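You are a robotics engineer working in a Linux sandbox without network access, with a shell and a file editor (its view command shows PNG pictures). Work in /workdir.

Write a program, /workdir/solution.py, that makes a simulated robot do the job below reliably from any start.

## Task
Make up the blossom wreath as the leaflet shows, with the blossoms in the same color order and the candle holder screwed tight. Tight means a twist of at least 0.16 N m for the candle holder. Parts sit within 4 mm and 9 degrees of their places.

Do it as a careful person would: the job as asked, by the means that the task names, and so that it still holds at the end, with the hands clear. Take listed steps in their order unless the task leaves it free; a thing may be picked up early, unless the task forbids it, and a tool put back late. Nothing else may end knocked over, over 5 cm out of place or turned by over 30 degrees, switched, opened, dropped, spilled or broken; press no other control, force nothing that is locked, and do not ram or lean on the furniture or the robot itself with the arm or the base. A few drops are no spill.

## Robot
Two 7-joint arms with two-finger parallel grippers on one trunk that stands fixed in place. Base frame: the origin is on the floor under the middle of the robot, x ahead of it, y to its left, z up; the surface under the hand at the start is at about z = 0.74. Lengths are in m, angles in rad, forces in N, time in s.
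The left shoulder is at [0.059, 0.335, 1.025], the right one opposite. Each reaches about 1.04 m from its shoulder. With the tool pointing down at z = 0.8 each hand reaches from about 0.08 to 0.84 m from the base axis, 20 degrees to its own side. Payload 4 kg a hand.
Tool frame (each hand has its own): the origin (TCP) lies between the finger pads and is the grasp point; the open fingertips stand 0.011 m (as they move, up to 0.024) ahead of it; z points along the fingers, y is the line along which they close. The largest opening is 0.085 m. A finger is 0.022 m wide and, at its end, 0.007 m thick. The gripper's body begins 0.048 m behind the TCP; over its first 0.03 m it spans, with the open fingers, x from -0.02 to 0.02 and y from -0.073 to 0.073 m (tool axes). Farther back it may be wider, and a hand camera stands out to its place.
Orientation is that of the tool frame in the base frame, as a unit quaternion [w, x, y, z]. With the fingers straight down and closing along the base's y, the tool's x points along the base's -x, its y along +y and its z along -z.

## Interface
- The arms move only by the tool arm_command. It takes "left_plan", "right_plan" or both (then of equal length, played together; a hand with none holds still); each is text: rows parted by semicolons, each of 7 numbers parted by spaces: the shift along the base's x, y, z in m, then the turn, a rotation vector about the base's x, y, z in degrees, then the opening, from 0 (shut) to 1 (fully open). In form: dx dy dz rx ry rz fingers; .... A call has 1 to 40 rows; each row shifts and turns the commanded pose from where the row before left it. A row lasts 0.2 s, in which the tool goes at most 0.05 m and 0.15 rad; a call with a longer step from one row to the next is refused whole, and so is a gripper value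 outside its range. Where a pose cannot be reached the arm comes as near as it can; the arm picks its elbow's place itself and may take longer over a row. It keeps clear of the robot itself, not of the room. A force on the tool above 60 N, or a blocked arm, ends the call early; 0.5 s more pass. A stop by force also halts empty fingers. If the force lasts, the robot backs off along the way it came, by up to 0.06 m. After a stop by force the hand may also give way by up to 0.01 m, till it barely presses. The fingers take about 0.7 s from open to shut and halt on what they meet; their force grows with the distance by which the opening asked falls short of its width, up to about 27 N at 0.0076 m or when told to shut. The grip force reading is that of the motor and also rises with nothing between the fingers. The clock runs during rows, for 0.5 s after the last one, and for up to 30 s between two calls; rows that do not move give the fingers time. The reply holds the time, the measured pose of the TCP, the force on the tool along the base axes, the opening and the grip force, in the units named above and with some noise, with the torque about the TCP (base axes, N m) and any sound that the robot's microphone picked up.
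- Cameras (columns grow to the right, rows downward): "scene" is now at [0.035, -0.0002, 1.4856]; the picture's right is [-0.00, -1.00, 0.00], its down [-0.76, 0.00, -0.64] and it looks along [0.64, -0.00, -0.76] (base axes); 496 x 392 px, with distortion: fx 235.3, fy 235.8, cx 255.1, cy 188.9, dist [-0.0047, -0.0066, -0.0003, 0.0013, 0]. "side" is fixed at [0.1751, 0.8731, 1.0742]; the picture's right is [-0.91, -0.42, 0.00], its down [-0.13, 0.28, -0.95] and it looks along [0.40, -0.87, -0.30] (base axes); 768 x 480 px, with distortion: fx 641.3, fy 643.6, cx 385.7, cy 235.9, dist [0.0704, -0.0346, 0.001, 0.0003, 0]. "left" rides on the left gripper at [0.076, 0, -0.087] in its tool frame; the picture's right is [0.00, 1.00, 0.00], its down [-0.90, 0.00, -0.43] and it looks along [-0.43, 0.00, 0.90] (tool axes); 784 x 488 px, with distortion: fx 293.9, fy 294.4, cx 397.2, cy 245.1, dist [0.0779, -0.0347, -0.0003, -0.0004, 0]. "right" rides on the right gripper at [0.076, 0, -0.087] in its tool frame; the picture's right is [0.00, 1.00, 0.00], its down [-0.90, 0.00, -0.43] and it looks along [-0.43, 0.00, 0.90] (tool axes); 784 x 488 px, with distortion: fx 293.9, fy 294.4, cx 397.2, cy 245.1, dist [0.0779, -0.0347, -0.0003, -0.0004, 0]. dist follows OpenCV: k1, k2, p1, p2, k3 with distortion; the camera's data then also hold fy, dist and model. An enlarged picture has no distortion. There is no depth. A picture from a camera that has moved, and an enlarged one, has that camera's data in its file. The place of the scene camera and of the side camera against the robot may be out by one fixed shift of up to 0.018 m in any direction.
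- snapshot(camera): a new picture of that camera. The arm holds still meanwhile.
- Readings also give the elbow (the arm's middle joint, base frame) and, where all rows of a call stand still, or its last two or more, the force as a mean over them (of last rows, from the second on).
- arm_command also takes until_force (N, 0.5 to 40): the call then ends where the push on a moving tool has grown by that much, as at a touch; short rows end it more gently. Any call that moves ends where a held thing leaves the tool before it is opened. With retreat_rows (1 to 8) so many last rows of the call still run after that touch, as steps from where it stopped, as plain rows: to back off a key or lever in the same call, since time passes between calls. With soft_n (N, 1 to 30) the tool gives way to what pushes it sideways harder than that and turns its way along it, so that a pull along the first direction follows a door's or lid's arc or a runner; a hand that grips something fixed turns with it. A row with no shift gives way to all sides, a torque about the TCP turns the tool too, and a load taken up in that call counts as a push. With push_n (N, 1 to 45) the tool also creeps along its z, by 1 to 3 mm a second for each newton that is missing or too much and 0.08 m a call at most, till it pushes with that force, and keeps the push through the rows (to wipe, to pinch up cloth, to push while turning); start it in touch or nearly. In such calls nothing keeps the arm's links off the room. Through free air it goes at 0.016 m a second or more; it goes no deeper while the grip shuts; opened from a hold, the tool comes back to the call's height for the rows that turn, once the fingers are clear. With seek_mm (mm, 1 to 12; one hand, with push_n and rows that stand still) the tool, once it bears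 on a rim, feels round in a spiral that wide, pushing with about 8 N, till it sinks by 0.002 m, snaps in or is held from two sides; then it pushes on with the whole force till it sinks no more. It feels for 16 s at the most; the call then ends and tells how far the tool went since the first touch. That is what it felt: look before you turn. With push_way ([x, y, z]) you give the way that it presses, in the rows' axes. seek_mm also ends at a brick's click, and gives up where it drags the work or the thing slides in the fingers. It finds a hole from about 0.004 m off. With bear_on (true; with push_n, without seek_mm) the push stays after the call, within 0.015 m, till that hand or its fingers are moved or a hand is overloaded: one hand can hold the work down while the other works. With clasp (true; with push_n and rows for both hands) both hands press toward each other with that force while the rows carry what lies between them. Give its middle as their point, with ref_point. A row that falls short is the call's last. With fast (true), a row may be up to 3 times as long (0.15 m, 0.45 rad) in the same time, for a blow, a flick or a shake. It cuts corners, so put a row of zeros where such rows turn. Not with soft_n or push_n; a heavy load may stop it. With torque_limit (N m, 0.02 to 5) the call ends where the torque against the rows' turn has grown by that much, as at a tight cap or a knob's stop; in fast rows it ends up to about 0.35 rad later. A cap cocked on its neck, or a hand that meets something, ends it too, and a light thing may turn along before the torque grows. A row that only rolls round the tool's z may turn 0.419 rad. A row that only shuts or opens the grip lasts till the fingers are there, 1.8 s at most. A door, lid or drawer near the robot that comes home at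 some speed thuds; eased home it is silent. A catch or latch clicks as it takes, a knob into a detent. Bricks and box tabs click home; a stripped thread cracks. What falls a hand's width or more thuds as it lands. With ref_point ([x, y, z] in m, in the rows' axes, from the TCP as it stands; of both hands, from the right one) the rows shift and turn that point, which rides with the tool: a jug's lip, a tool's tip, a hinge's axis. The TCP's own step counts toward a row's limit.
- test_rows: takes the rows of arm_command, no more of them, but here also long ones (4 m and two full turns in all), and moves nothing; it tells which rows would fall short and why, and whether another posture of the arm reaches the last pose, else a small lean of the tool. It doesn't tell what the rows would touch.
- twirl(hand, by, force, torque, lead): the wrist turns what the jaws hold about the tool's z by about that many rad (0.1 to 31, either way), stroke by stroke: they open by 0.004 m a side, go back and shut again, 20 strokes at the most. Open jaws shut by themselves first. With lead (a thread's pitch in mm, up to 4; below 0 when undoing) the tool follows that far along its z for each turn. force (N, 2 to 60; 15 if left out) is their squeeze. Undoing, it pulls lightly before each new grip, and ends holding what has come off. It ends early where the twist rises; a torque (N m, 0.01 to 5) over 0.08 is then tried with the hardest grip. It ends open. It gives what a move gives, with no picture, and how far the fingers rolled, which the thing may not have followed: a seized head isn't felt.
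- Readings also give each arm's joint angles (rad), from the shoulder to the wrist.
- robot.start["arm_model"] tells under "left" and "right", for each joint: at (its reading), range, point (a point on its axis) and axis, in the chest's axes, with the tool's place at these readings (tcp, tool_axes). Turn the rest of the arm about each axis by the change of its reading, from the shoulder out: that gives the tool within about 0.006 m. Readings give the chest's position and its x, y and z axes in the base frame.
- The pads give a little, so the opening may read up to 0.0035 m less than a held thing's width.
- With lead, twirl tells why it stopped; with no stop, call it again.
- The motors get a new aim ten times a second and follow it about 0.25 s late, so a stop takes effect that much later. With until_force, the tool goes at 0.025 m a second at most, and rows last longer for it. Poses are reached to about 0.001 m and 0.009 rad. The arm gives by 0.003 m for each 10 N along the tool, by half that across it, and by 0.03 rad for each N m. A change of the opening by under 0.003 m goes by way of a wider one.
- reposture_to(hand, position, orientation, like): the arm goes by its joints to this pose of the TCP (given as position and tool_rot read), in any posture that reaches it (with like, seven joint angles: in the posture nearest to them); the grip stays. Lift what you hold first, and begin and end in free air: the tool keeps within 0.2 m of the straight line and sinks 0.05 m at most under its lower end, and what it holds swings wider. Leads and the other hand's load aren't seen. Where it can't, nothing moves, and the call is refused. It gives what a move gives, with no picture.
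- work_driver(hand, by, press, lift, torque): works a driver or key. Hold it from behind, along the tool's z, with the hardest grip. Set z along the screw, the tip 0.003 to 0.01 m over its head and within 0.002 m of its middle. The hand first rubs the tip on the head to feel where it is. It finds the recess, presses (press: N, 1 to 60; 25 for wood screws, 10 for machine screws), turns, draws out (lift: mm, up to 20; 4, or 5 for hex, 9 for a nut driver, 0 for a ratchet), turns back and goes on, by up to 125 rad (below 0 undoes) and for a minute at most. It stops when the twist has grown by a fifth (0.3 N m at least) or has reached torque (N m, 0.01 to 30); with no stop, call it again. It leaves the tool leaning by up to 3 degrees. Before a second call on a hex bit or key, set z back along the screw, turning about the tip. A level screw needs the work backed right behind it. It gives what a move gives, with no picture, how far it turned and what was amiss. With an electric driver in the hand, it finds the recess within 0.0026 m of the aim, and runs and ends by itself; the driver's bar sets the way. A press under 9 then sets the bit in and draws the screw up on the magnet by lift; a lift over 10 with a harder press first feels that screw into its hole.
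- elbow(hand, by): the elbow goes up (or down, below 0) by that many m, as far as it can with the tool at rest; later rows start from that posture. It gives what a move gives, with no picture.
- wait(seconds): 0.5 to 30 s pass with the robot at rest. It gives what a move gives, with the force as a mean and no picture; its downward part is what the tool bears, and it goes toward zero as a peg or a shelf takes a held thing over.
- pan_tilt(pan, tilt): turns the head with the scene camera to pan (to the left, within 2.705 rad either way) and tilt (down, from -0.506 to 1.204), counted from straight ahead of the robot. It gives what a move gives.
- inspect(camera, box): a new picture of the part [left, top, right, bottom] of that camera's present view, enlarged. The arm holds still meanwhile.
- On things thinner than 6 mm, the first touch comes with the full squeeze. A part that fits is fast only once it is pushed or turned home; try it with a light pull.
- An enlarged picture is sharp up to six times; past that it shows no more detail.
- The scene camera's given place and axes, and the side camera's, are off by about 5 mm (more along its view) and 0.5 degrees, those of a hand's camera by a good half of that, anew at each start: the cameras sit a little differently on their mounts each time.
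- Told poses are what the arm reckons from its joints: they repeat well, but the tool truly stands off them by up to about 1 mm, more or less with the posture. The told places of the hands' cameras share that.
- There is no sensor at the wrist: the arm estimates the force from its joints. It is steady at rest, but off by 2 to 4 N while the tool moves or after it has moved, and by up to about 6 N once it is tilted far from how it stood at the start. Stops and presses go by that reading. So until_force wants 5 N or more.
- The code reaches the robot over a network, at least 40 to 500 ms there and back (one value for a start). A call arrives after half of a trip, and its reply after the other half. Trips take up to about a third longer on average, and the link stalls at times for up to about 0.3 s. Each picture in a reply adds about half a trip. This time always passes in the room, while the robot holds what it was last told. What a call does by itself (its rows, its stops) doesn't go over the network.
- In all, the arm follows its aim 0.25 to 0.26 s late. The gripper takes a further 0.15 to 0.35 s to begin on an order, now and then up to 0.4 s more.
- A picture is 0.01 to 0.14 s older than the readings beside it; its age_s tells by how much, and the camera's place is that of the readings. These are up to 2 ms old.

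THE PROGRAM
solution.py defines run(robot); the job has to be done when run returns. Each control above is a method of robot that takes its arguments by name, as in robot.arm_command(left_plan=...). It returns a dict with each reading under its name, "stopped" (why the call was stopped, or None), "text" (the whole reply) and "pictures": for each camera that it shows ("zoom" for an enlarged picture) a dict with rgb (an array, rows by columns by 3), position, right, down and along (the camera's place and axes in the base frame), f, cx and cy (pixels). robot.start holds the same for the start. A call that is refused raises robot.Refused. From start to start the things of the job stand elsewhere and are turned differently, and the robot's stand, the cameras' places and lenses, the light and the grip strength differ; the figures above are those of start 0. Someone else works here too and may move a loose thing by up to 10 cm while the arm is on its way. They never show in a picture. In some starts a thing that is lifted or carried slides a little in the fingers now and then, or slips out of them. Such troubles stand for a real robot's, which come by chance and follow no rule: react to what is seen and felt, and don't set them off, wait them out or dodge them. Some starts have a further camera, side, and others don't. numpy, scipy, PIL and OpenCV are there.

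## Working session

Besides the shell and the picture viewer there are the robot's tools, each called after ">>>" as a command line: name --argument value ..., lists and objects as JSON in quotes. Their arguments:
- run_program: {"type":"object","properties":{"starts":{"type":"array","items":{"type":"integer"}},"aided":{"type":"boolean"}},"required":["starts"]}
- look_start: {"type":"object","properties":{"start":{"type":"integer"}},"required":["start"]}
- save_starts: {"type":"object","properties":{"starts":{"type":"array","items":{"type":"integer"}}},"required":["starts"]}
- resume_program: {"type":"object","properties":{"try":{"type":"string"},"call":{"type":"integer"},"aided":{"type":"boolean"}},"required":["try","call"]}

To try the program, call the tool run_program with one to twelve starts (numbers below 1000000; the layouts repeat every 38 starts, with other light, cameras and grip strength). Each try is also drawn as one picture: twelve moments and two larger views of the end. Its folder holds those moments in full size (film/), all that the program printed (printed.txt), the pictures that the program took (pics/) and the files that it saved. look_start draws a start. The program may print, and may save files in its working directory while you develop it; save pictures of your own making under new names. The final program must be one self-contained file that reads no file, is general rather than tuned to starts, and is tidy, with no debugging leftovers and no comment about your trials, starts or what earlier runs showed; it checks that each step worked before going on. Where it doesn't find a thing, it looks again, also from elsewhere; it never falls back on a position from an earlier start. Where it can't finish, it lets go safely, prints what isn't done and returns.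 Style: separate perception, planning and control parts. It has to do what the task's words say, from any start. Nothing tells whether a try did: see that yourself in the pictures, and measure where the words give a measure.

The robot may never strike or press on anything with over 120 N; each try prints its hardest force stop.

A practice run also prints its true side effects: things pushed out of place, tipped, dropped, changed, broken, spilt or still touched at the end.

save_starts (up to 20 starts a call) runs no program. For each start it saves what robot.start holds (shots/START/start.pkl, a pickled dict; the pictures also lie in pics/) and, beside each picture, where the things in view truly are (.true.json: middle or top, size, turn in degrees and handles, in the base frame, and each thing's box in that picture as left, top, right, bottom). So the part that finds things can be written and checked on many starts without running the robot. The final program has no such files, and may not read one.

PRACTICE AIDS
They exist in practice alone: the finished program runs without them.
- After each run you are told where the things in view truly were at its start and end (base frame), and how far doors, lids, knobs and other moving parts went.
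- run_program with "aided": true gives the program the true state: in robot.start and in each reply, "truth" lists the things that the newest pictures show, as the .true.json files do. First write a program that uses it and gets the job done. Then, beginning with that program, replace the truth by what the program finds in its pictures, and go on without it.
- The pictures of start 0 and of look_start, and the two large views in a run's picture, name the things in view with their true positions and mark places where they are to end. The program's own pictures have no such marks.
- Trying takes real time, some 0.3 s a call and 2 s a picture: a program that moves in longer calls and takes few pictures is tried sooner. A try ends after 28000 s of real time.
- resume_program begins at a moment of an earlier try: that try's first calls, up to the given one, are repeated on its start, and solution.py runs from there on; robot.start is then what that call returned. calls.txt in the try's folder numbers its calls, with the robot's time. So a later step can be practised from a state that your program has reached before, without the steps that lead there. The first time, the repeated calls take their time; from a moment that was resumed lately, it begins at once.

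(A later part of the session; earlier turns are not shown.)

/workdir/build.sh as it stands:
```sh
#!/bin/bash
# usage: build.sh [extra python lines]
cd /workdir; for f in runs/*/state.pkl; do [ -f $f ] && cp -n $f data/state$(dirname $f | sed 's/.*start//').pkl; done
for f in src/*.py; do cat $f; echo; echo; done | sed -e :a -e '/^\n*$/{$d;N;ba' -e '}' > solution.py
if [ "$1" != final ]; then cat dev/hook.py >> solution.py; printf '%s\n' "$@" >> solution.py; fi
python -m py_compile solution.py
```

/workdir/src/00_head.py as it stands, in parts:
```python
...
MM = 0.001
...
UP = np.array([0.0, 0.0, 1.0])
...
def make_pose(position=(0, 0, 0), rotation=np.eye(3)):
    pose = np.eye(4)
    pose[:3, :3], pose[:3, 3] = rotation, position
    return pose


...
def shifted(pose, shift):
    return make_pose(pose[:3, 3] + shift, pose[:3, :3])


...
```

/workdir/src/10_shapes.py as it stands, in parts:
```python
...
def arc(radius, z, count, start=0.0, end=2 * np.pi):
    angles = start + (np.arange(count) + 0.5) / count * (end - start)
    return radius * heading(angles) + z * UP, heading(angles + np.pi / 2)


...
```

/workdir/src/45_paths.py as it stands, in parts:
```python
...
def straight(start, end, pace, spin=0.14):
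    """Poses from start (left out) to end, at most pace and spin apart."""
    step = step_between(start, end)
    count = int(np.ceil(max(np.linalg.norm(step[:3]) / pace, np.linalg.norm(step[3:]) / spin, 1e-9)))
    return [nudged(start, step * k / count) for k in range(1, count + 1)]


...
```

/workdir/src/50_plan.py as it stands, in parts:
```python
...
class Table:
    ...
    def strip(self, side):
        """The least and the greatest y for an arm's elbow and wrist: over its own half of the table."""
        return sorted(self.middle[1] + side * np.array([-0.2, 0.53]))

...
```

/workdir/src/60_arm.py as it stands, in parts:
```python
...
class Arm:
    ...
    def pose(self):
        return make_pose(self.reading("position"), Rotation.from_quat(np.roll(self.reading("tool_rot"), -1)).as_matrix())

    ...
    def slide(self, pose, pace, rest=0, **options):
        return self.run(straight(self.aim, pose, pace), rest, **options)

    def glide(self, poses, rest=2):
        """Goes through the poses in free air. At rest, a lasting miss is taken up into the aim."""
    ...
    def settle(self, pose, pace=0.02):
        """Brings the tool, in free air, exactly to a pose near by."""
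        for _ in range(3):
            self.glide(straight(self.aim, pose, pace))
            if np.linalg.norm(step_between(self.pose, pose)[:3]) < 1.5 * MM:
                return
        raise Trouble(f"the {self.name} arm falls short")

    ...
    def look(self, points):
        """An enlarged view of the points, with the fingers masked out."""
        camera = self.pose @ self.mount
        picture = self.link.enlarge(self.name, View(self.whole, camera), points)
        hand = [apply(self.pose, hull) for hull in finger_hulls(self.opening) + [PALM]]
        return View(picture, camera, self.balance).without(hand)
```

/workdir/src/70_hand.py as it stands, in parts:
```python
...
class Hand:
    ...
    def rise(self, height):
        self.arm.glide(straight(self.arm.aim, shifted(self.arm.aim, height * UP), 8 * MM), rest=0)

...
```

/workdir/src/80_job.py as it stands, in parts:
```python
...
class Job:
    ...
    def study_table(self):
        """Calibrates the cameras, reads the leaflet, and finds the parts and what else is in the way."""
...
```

```bash
cd /workdir; grep -n "sight_\|stopped\|until" runs/019_start4/log.txt | cut -c1-170 | head -56
```

```text
23:   sight_lying #3 green quarter sup 0.88 d[-0.1  0.5  0.6  0.   0.1  0.1] tilt 0.1 at [428.  275.5 748.1]  0.2s
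25:#5 t22.0 l 8 {'until_force': 9} p[426.8 275.5 772.8] F[0.7 0.7 1. ] o56.4 g0 
29:   sight_held #9 green quarter sup 0.72 d[-0.1 -0.2  0.8  0.3  0.4 -0.2] tilt 0.2 at [415.7 -97.4 811.9]  0.1s
30:   sight_fixed #9  sup 0.79 d[ 0.9 -1.8 -0.  -0.   0.  -0.2] tilt 0.0 at [465.5 -50.6 762.4]  0.2s
33:#12 t37.1 l 11 {'until_force': 9} p[ 385.9 -130.6  787.3] F[1.  0.1 1.5] o42.3 g28 stopped in row 11 (left hand)
36:   sight_lying #15 green quarter sup 0.83 d[ 0.9 -0.2 -0.3 -0.1 -0.1 -0.1] tilt 0.2 at [ 386.  -130.9  762.1]  0.1s
38:   sight_lying #17 green quarter sup 0.88 d[-0.3  0.6  0.7 -0.   0.4  0. ] tilt 0.1 at [504.  275.7 748.2]  0.1s
40:#19 t50.5 l 8 {'until_force': 9} p[504.4 274.7 773.3] F[ 0.7  0.2 -0.1] o56.4 g0 
44:   sight_held #23 green quarter sup 0.78 d[ 0.6  0.4  0.3 -0.   0.1 -0.1] tilt 0.1 at [ 514.9 -100.1  811.4]  0.1s
45:   sight_fixed #23  sup 0.73 d[-0.1  0.5 -0.  -0.  -0.   0.1] tilt 0.0 at [465.4 -50.1 762.4]  0.1s
48:#26 t64.4 l 11 {'until_force': 9} p[ 545.5 -131.1  787.6] F[-1.2  1.1  6.8] o42.3 g29 
51:   sight_lying #29 green quarter sup 0.86 d[ 0.9 -0.1 -0.4  0.1 -0.1 -0. ] tilt 0.2 at [ 546.5 -130.5  762. ]  0.1s
53:   sight_lying #31 green quarter sup 0.87 d[-0.2  0.5  0.4  0.   0.5  0. ] tilt 0.1 at [580.2 275.6 748. ]  0.1s
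55:#33 t77.3 l 8 {'until_force': 9} p[578.9 255.4 773.2] F[ 1.3 -0.3  1.2] o56.4 g0 
60:   sight_lying #38 green quarter sup 0.04 d[ 30.3   0.9   1.1   4.8  -4.6 -39. ] tilt 6.5 at [610.5 276.5 749.1] NONE 0.3s
65:   sight_lying #46 green quarter sup 0.88 d[-0.2 -0.4 -0.3 -0.1  0.1  0.1] tilt 0.1 at [493.3 268.4 748. ]  0.1s
67:#48 t103.0 l 8 {'until_force': 9} p[493.  268.3 773.9] F[ 1.2 -0.7  0.5] o56.4 g0 
71:   sight_held #52 green quarter sup 0.76 d[-0.2 -0.  -0.  -0.2  0.2  0.1] tilt 0.2 at [416.3  -2.2 812.1]  0.1s
72:   sight_fixed #52  sup 0.77 d[ 0.2  0.   0.  -0.  -0.   0. ] tilt 0.0 at [465.6 -50.1 762.4]  0.1s
75:#55 t117.3 l 11 {'until_force': 9} p[385.8  30.  787.8] F[0.3 0.4 1.3] o42.3 g28 stopped in row 11 (left hand)
78:   sight_lying #58 green quarter sup 0.83 d[ 0.3 -0.4 -0.4  0.1 -0.1  0. ] tilt 0.1 at [385.6  29.8 762. ]  0.1s
80:   sight_lying #60 green quarter sup 0.88 d[ 0.2 -0.4  0.6  0.  -0.4  0.1] tilt 0.1 at [352.1 274.6 748.1]  0.1s
82:#62 t130.6 l 8 {'until_force': 9} p[352.4 274.2 774.2] F[ 2.2 -0.3 -0.9] o56.4 g0 
86:   sight_held #66 green quarter sup 0.81 d[-0.2  0.5  0.   0.2  0.3  0. ] tilt 0.3 at [514.   -1.5 812. ]  0.1s
87:   sight_fixed #66  sup 0.52 d[ 1.4 -0.  -0.   0.  -0.  -0.3] tilt 0.0 at [466.9 -50.1 762.4]  0.1s
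90:#69 t144.3 l 11 {'until_force': 9} p[546.6  29.5 787.9] F[ 1.  -1.   0.4] o42.3 g29 stopped in row 11 (left hand)
93:   sight_lying #72 green quarter sup 0.88 d[-0.7  0.1 -0.2 -0.1 -0.1  0.2] tilt 0.1 at [546.8  29.8 762.2]  0.1s
95:   sight_lying #74 brass dish sup 0.53 d[ 0.5  0.2  0.  -0.9 -0.6  0. ] tilt 1.3 at [322.4 137.3 746.9]  0.1s
97:#76 t155.1 l 8 {'until_force': 9} p[323.7 137.4 767.8] F[ 0.2 -0.2  0.9] o73.6 g0 
101:   sight_held #80 brass dish sup 0.54 d[-0.4  0.5  0.2  0.1 -0.7  0. ] tilt 0.8 at [445.9 -28.3 807.2]  0.1s
102:   sight_fixed #80  sup 0.67 d[-0.7 -0.7 -0.   0.  -0.   0.3] tilt 0.0 at [466.3 -50.9 762.4]  0.1s
105:#83 t166.3 l 9 {'until_force': 9} p[467.  -50.7 794.7] F[-0.3 -0.3  0. ] o60.0 g29 stopped in row 6 (left hand)
109:   sight_held #87 brass dish sup 0.53 d[-0.1  0.1 -0.   0.8  0.7 -0. ] tilt 1.1 at [444.4 -30.  807.9]  0.1s
110:   sight_fixed #87  sup 0.64 d[-0.2  0.  -0.   0.  -0.  -0.1] tilt 0.0 at [466.1 -50.8 762.4]  0.1s
113:#90 t175.9 l 9 {'until_force': 9} p[467.2 -51.6 795.1] F[ 0.3 -0.4  1. ] o60.0 g29 stopped in row 6 (left hand)
117:   sight_held #94 brass dish sup 0.56 d[-0.1  0.1 -0.1  0.8  0.7 -0. ] tilt 0.9 at [444.7 -29.5 807.3]  0.2s
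118:   sight_fixed #94  sup 0.67 d[ 0.2 -0.2 -0.   0.  -0.   0. ] tilt 0.0 at [466.3 -51.  762.3]  0.1s
121:#97 t185.6 l 9 {'until_force': 9} p[466.8 -51.  795.4] F[-0.1 -1.   0.7] o59.6 g29 stopped in row 6 (left hand)
125:   sight_held #101 brass dish sup 0.58 d[-0.   0.1 -0.   0.5  0.4 -0.1] tilt 0.5 at [444.9 -29.4 806.9]  0.2s
126:   sight_fixed #101  sup 0.67 d[-0.   0.2 -0.   0.  -0.   0. ] tilt 0.0 at [466.3 -50.8 762.3]  0.1s
129:#104 t195.2 l 9 {'until_force': 9} p[467.  -50.5 795.5] F[1.2 0.6 0.9] o59.6 g29 stopped in row 6 (left hand)
133:   sight_held #108 brass dish sup 0.58 d[-0.1  0.1 -0.1  0.5  0.5  0. ] tilt 0.8 at [445.1 -28.9 806.7]  0.1s
134:   sight_fixed #108  sup 0.66 d[ 0.   0.3 -0.   0.  -0.   0. ] tilt 0.0 at [466.3 -50.5 762.3]  0.1s
137:#111 t205.8 l 9 {'until_force': 9} p[465.5 -50.4 782.5] F[-0.3  1.4  5.7] o59.6 g29 
140:   sight_lying #114 brass dish sup 0.58 d[-0.7 -0.2 -0.1  1.7  0.6 -0. ] tilt 1.8 at [465.7 -50.7 762.2]  0.2s
142:   sight_lying #116 brass holder sup 0.65 d[-0.3 -0.   0.3 -0.1  0.8  0. ] tilt 0.5 at [407.5 137.2 748. ]  0.2s
144:#118 t217.0 l 8 {'until_force': 9} p[407.5 136.6 785.8] F[ 1.6 -0.9  0.9] o54.8 g0 
148:   sight_held #122 brass holder sup 0.63 d[-0.3  0.1 -0.2 -0.4  0.1 -0. ] tilt 0.7 at [445.  -29.4 806.9]  0.2s
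149:   sight_fixed #122  sup 0.68 d[ 0.1 -0.4 -0.   0.  -0.  -0. ] tilt 0.0 at [466.4 -50.9 762.3]  0.1s
152:#125 t227.7 l 8 {'until_force': 9} p[466.7 -51.1 813.1] F[ 1.  -0.3  0.6] o42.0 g29 stopped in row 5 (left hand)
156:   sight_held #129 brass holder sup 0.64 d[-0.1  0.   0.   0.   0.3 -0. ] tilt 0.3 at [444.8 -29.8 807.4]  0.2s
157:   sight_fixed #129  sup 0.73 d[ 0.   0.3  0.   0.  -0.  -0. ] tilt 0.0 at [466.4 -50.6 762.3]  0.1s
160:#132 t237.3 l 8 {'until_force': 9} p[465.8 -50.6 812.4] F[0.8 0.3 0.5] o42.0 g29 stopped in row 5 (left hand)
164:   sight_held #136 brass holder sup 0.65 d[-0.1 -0.   0.   0.1  0.2  0. ] tilt 0.3 at [445.6 -30.2 808.2]  0.2s
165:   sight_fixed #136  sup 0.74 d[-0.1 -0.2  0.   0.  -0.   0.1] tilt 0.0 at [466.3 -50.9 762.3]  0.1s
168:#139 t247.1 l 8 {'until_force': 9} p[466.7 -51.8 813. ] F[-0.4  0.   0.3] o42.0 g28 stopped in row 5 (left hand)
```

View /workdir/runs/019_start6/film.png

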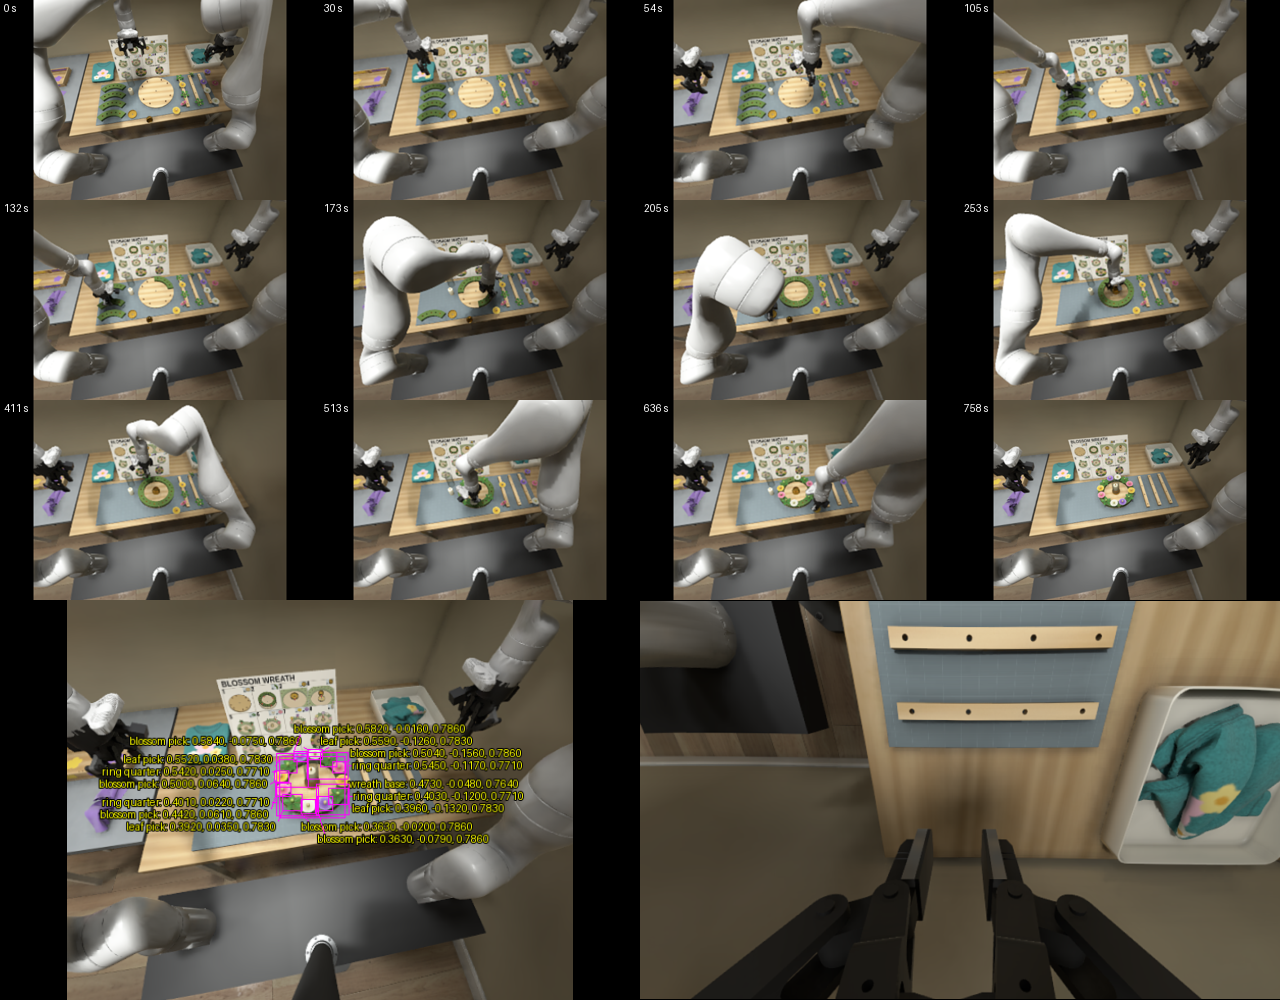

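```bash
cd /workdir && awk '/brass holder sup/{f=1} f' runs/019_start6/log.txt | grep "sight_\|until\|twirl\|repos" | sed "s/{'until_force': 9}//; s/stopped in row/STOP/; s/(.* hand)//; s/  */ /g" | cut -c1-150 | (head -32; echo ...; tail -12)
./build.sh "$(cat <<'E'
def run(robot):
    job=Job(robot); job.study_table(); L,R=job.hands; T=job.table; a=L.arm
    a.width=0.03; P=a.pose; c=np.array([0.465,-0.0502,P[2,3]])
    def ex(r): return [l for l in r['text'].split('\n') if not _re.match(r'(left_|right_|clock|chest|head|left joints|right joints|truth)', l) and l.strip()]
    a.glide(straight(a.aim,shifted(P,0.03*UP-0.03*P[:3,0]),0.01)); a.look(T.base[:3,3]+arc(0.01,0.007,8)[0])
    for d in ([1.7,-0.9],[-1.5,0],[0,2.5]):
        Q=make_pose(c+np.r_[d,0]*MM,P[:3,:3]); a.settle(shifted(Q,0.004*UP)); a.slide(shifted(Q,-0.012*UP),2.5*MM,until_force=9); p0=a.pose[:3,3]; t=a.link.readings['clock']
        s=a.run([],rest=3,push_n=8,seek_mm=3); print(d,((p0-c)/MM).round(1),((a.pose[:3,3]-c)/MM).round(1),a.force,a.link.readings['clock']-t,ex(a.link.readings)); a.aim=a.pose; L.rise(0.015)
    for d in ([-1.2,0],[-0.8,0],[-0.4,0],[0.4,0],[0.8,0],[0,-0.8],[0,-0.4],[0,0.4],[0,0.8],[0,1.2]):
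        Q=make_pose(c+np.r_[d,0]*MM,P[:3,:3]); a.settle(shifted(Q,0.004*UP)); a.slide(shifted(Q,-0.012*UP),2.5*MM,until_force=9); print(d,((a.pose[:3,3]-c)/MM).round(1),a.force); L.rise(0.012)
E
)"
```

```text
 sight_lying #117 brass holder sup 0.56 d[-0.1 0.9 -1.2 -0.4 0.4 -0.3] tilt 55.9 at [282.3 27.7 748.8] 0.1s
#119 t232.1 l 8 p[259. 25.7 775.4] F[ 0.7 -0.5 0.6] o55.2 g0 
 sight_held #123 brass holder sup 0.74 d[ 0.6 0.2 -0.5 0.2 -0.9 -0.5] tilt 0.8 at [496.8 -24.6 807.8] 0.1s
 sight_fixed #123 sup 0.64 d[ 0.1 -0.7 -0. -0. -0. -0.1] tilt 0.0 at [475.7 -46.8 763.5] 0.1s
#126 t243.8 l 8 p[481.3 -40.6 803. ] F[-0.3 1.7 -0.1] o41.6 g41 STOP 8 
 sight_lying #129 brass holder sup 0.80 d[-1.4 -0.8 1.8 -0.4 0.4 0. ] tilt 0.6 at [474.3 -47.6 768.1] 0.2s
#131 t253.1 l 11 p[476.1 -46. 805.6] F[ 0.4 -0.3 0.6] o55.6 g0 
#133 t263.0 r 7 p[ 545.9 -166.8 801.5] F[ 0.7 0.9 -1.7] o0.0 g31 STOP 7 
#135 t327.1 l twirl {'by': 31.0, 'torque': 0.26, 'lead': np.float64(1.0)} p[472.3 -47.8 806. ] F[0.4 1.8 0.1] o61.6 g0 fingers rolled: 13.788 | stroke
#136 t368.1 l twirl {'by': 31.0, 'torque': 0.26, 'lead': np.float64(1.0)} p[471.4 -48.1 806.3] F[0.5 0.5 1.3] o62.0 g0 fingers rolled: 5.166 | strokes
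#137 t380.4 l twirl {'by': 2.0, 'torque': 0.26, 'lead': np.float64(1.0)} p[471.3 -48.2 806.4] F[ 1.9 0.2 -0.8] o60.8 g0 fingers rolled: 0.017 | stroke
 sight_lying #142 brass holder sup 0.52 d[-1.7 0.4 -2.3 1.2 -1.4 0. ] tilt 1.2 at [472.6 -47.1 765.8] 0.4s
 sight_lying #145 green leaf sup 0.61 d[ 0.1 -0.2 -0.1 -0.7 0.7 -0.1] tilt 1.5 at [ 569.5 -255.4 750.8] 0.1s
#147 t404.9 r 8 p[ 571.2 -255.5 800.2] F[ 0.3 -0.2 0.7] o26.8 g0 
 sight_held #151 green leaf sup 0.57 d[-0. 0.8 0.5 0.4 -0.3 0.1] tilt 0.2 at [562.4 5.8 814.2] 0.2s
 sight_fixed #151 sup 0.77 d[-2.3 -0.9 -0. 0. 0. 0.9] tilt 0.0 at [473.3 -47.7 763.5] 0.1s
#154 t416.8 r 10 p[552.7 33.2 814.2] F[-1.7 -2. 7.2] o13.2 g42 
 sight_lying #157 green leaf sup 0.57 d[-0.2 -0. -0.3 0.4 1.1 0.6] tilt 1.2 at [551.8 34.1 765.2] 0.2s
 sight_lying #159 green leaf sup 0.63 d[-0.5 -0.3 -0.2 -0.2 0.4 -0.1] tilt 0.7 at [ 409.7 -254.5 751.6] 0.2s
#161 t429.4 r 8 p[ 410.6 -255.3 801.7] F[-0.4 0.8 0.6] o26.8 g0 
 sight_held #165 green leaf sup 0.68 d[ 0.2 0.1 -0.4 0.3 -0.5 0.1] tilt 0.5 at [413.4 10.1 813.5] 0.2s
 sight_fixed #165 sup 0.71 d[ 0.1 -0.2 0. -0. -0. 0. ] tilt 0.0 at [473.5 -47.8 763.5] 0.1s
#168 t441.9 r 10 p[391.9 31.5 815.6] F[ 0.5 -0.6 2.1] o13.6 g40 STOP 10 
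 sight_lying #171 green leaf sup 0.60 d[-0.6 0.8 -0.1 0.4 0.8 0.2] tilt 0.9 at [391. 31.6 765.5] 0.2s
 sight_lying #173 green leaf sup 0.72 d[ 0.2 -0.2 -0. 0.1 0.3 -0.2] tilt 37.5 at [ 585.7 -354.3 750.2] 0.2s
#175 t454.7 r 8 p[ 600. -379.4 793.5] F[ 0.1 0.5 -0.9] o27.2 g0 
 sight_held #179 green leaf sup 0.69 d[ 0.7 0.5 -0.1 -0. 0.2 -0. ] tilt 0.5 at [ 369.2 -144.1 813. ] 0.2s
 sight_fixed #179 sup 0.76 d[-0.2 -0.6 -0. -0. -0. -0.2] tilt 0.0 at [473.3 -48.5 763.5] 0.2s
#182 t468.0 r 10 p[ 396.9 -128.4 817.5] F[-0.7 0. -1.1] o13.2 g39 STOP 10 
 sight_lying #185 green leaf sup 0.65 d[ 0.8 0.8 0.2 -0.1 -0.4 -0.2] tilt 0.4 at [ 395.2 -129.3 765.8] 0.2s
 sight_lying #187 green leaf sup 0.52 d[ 0.5 -1.1 -0.1 -0. 0.1 0.2] tilt 0.7 at [ 331. -340.5 752.4] 0.2s
#189 t478.6 r 8 p[ 332.8 -339.4 803.1] F[-0.5 0.1 -0.3] o26.8 g0 
...
 tilt 0.0 at [472.1 -47.6 763.5] 0.1s
#323 t721.6 l 11 p[472.9 -46.9 841. ] F[-0.1 0.4 1.1] o32.8 g40 STOP 11 
 sight_lying #326 white candle sup 0.66 d[ 0.6 0.3 1.6 -0. 0.1 -0. ] tilt 0.1 at [472.7 -47.3 783. ] 0.2s
 sight_lying #328 clear glass sup 0.59 d[ 0.3 0.1 -0.4 0. -0.1 0. ] tilt 0.1 at [577.1 137.2 748.6] 0.1s
#330 t732.0 l 8 p[576.9 137. 856.6] F[0.3 1.4 1.7] o65.6 g0 
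 sight_held #334 clear glass sup 0.62 d[ 0. 0.1 0.1 -0.1 0.1 0. ] tilt 0.3 at [492.7 -26.4 895.1] 0.1s
 sight_fixed #334 sup 0.70 d[ 0.2 0.1 0. 0. 0. -0. ] tilt 0.0 at [472.4 -47.5 763.5] 0.1s
#337 t749.5 l 40 p[472.1 -47.9 873.8] F[1.6 0.8 1. ] o52.0 g41 
#338 t750.5 l 2 p[472.3 -48. 873.8] F[-0.4 2. 8. ] o52.0 g41 
 sight_lying #341 clear glass sup 0.55 d[-0.3 0. -0.4 0.1 -0.1 -0. ] tilt 0.2 at [472. -47.5 765.9] 0.1s
```

>>> resume_program --try "019_start4" --call 125 --aided true

```text
start 4: the program ran to its end; ended at 298 s after 44 calls; force stops 0; side effects: wreath socket is still touched; picture: runs/020_start4/film.png
truly, at the start (base frame, m): wreath base middle [0.465, -0.05, 0.764], turned -90.0 degrees; ring quarter middle [0.338, 0.275, 0.757], turned 0.0 degrees; ring quarter middle [0.414, 0.275, 0.757], turned 0.0 degrees; ring quarter middle [0.49, 0.275, 0.757], turned 0.0 degrees; ring quarter middle [0.566, 0.275, 0.757], turned 0.0 degrees; blossom pick middle [0.286, -0.123, 0.77], turned -174.0 degrees; leaf pick middle [0.31, -0.358, 0.767], turned 34.0 degrees; blossom pick middle [0.43, -0.504, 0.762], turned -104.0 degrees; blossom pick middle [0.527, -0.521, 0.762], turned -34.0 degrees; leaf pick middle [0.413, -0.254, 0.769], turned 26.0 degrees; blossom pick middle [0.49, -0.255, 0.772], turned 55.0 degrees; blossom pick middle [0.49, -0.34, 0.772], turned 84.0 degrees; leaf pick middle [0.569, -0.252, 0.769], turned 113.0 degrees; blossom pick middle [0.305, -0.508, 0.762], turned -115.0 degrees; blossom pick middle [0.49, -0.425, 0.772], turned 171.0 degrees; leaf pick middle [0.567, -0.341, 0.769], turned -160.0 degrees
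truly, at the end (base frame, m): wreath base middle [0.46, -0.046, 0.764], turned -90.0 degrees; ring quarter middle [0.532, 0.024, 0.771], turned 45.0 degrees; ring quarter middle [0.391, -0.117, 0.771], turned -135.0 degrees; ring quarter middle [0.531, -0.117, 0.771], turned -45.0 degrees; ring quarter middle [0.39, 0.024, 0.771], turned 135.0 degrees; blossom pick middle [0.286, -0.123, 0.77], turned -174.0 degrees; leaf pick middle [0.31, -0.358, 0.767], turned 34.0 degrees; blossom pick middle [0.43, -0.504, 0.762], turned -104.0 degrees; blossom pick middle [0.527, -0.521, 0.762], turned -34.0 degrees; leaf pick middle [0.413, -0.254, 0.769], turned 26.0 degrees; blossom pick middle [0.49, -0.255, 0.772], turned 55.0 degrees; blossom pick middle [0.49, -0.34, 0.772], turned 84.0 degrees; leaf pick middle [0.569, -0.252, 0.769], turned 113.0 degrees; blossom pick middle [0.305, -0.508, 0.762], turned -115.0 degrees; blossom pick middle [0.49, -0.425, 0.772], turned 171.0 degrees; leaf pick middle [0.567, -0.341, 0.769], turned -160.0 degrees
[1.7, -0.9] [ 1.1 -0.7 -0.6] [ 0.6 -0.4 -7.1] [ 1.2 -0.1  1.1] 3.0999999999999943 ['the left tool went since the first touch: [-0.001, 0.0005, -0.0064]', 'stopped in row 3 (left hand): it sank and bears again, or is held from two sides; the commanded pose is now the measured one']
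[-1.5, 0] [-1.1 -0.2 -0.2] [-1.3  0.7 -6.7] [0.7 1.1 1.4] 2.4000000000000057 ['the left tool went since the first touch: [-0.0006, 0.0005, -0.006]', 'stopped in row 3 (left hand): it sank and bears again, or is held from two sides; the commanded pose is now the measured one']
[0, 2.5] [0.5 2.7 0.3] [-3.6  2.7 -6.8] [ 1.4 -1.3 -0.5] 7.099999999999994 ['the left tool went since the first touch: [-0.004, 0.0, -0.007]', 'stopped in row 3 (left hand): it sank and bears again, or is held from two sides; the commanded pose is now the measured one']
[-1.2, 0] [-1.4 -0.2  0. ] [ 0.9 -0.3  0.6]
[-0.8, 0] [-0.7  0.2 -0.2] [ 0.2 -1.4  0.4]
[-0.4, 0] [ 0.2  0.1 -0.4] [-0.2  0.2 -0.3]
[0.4, 0] [ 0.2 -0.3 -0.5] [ 1.1 -0.4  0.7]
[0.8, 0] [ 0.8  0.  -0.7] [ 0.9 -0.5  0.5]
[0, -0.8] [-0.2 -0.9 -0.6] [ 1.4 -1.   2.1]
[0, -0.4] [-0.6 -0.3 -0.6] [1.1 0.  1.1]
[0, 0.4] [ 0.7  0.1 -0.6] [ 0.7 -0.3  1.3]
[0, 0.8] [ 0.2  1.  -0.2] [ 0.7 -0.6  1.6]
[0, 1.2] [-0.2  1.2 -0.6] [ 0.9 -0.6  1.1]
```

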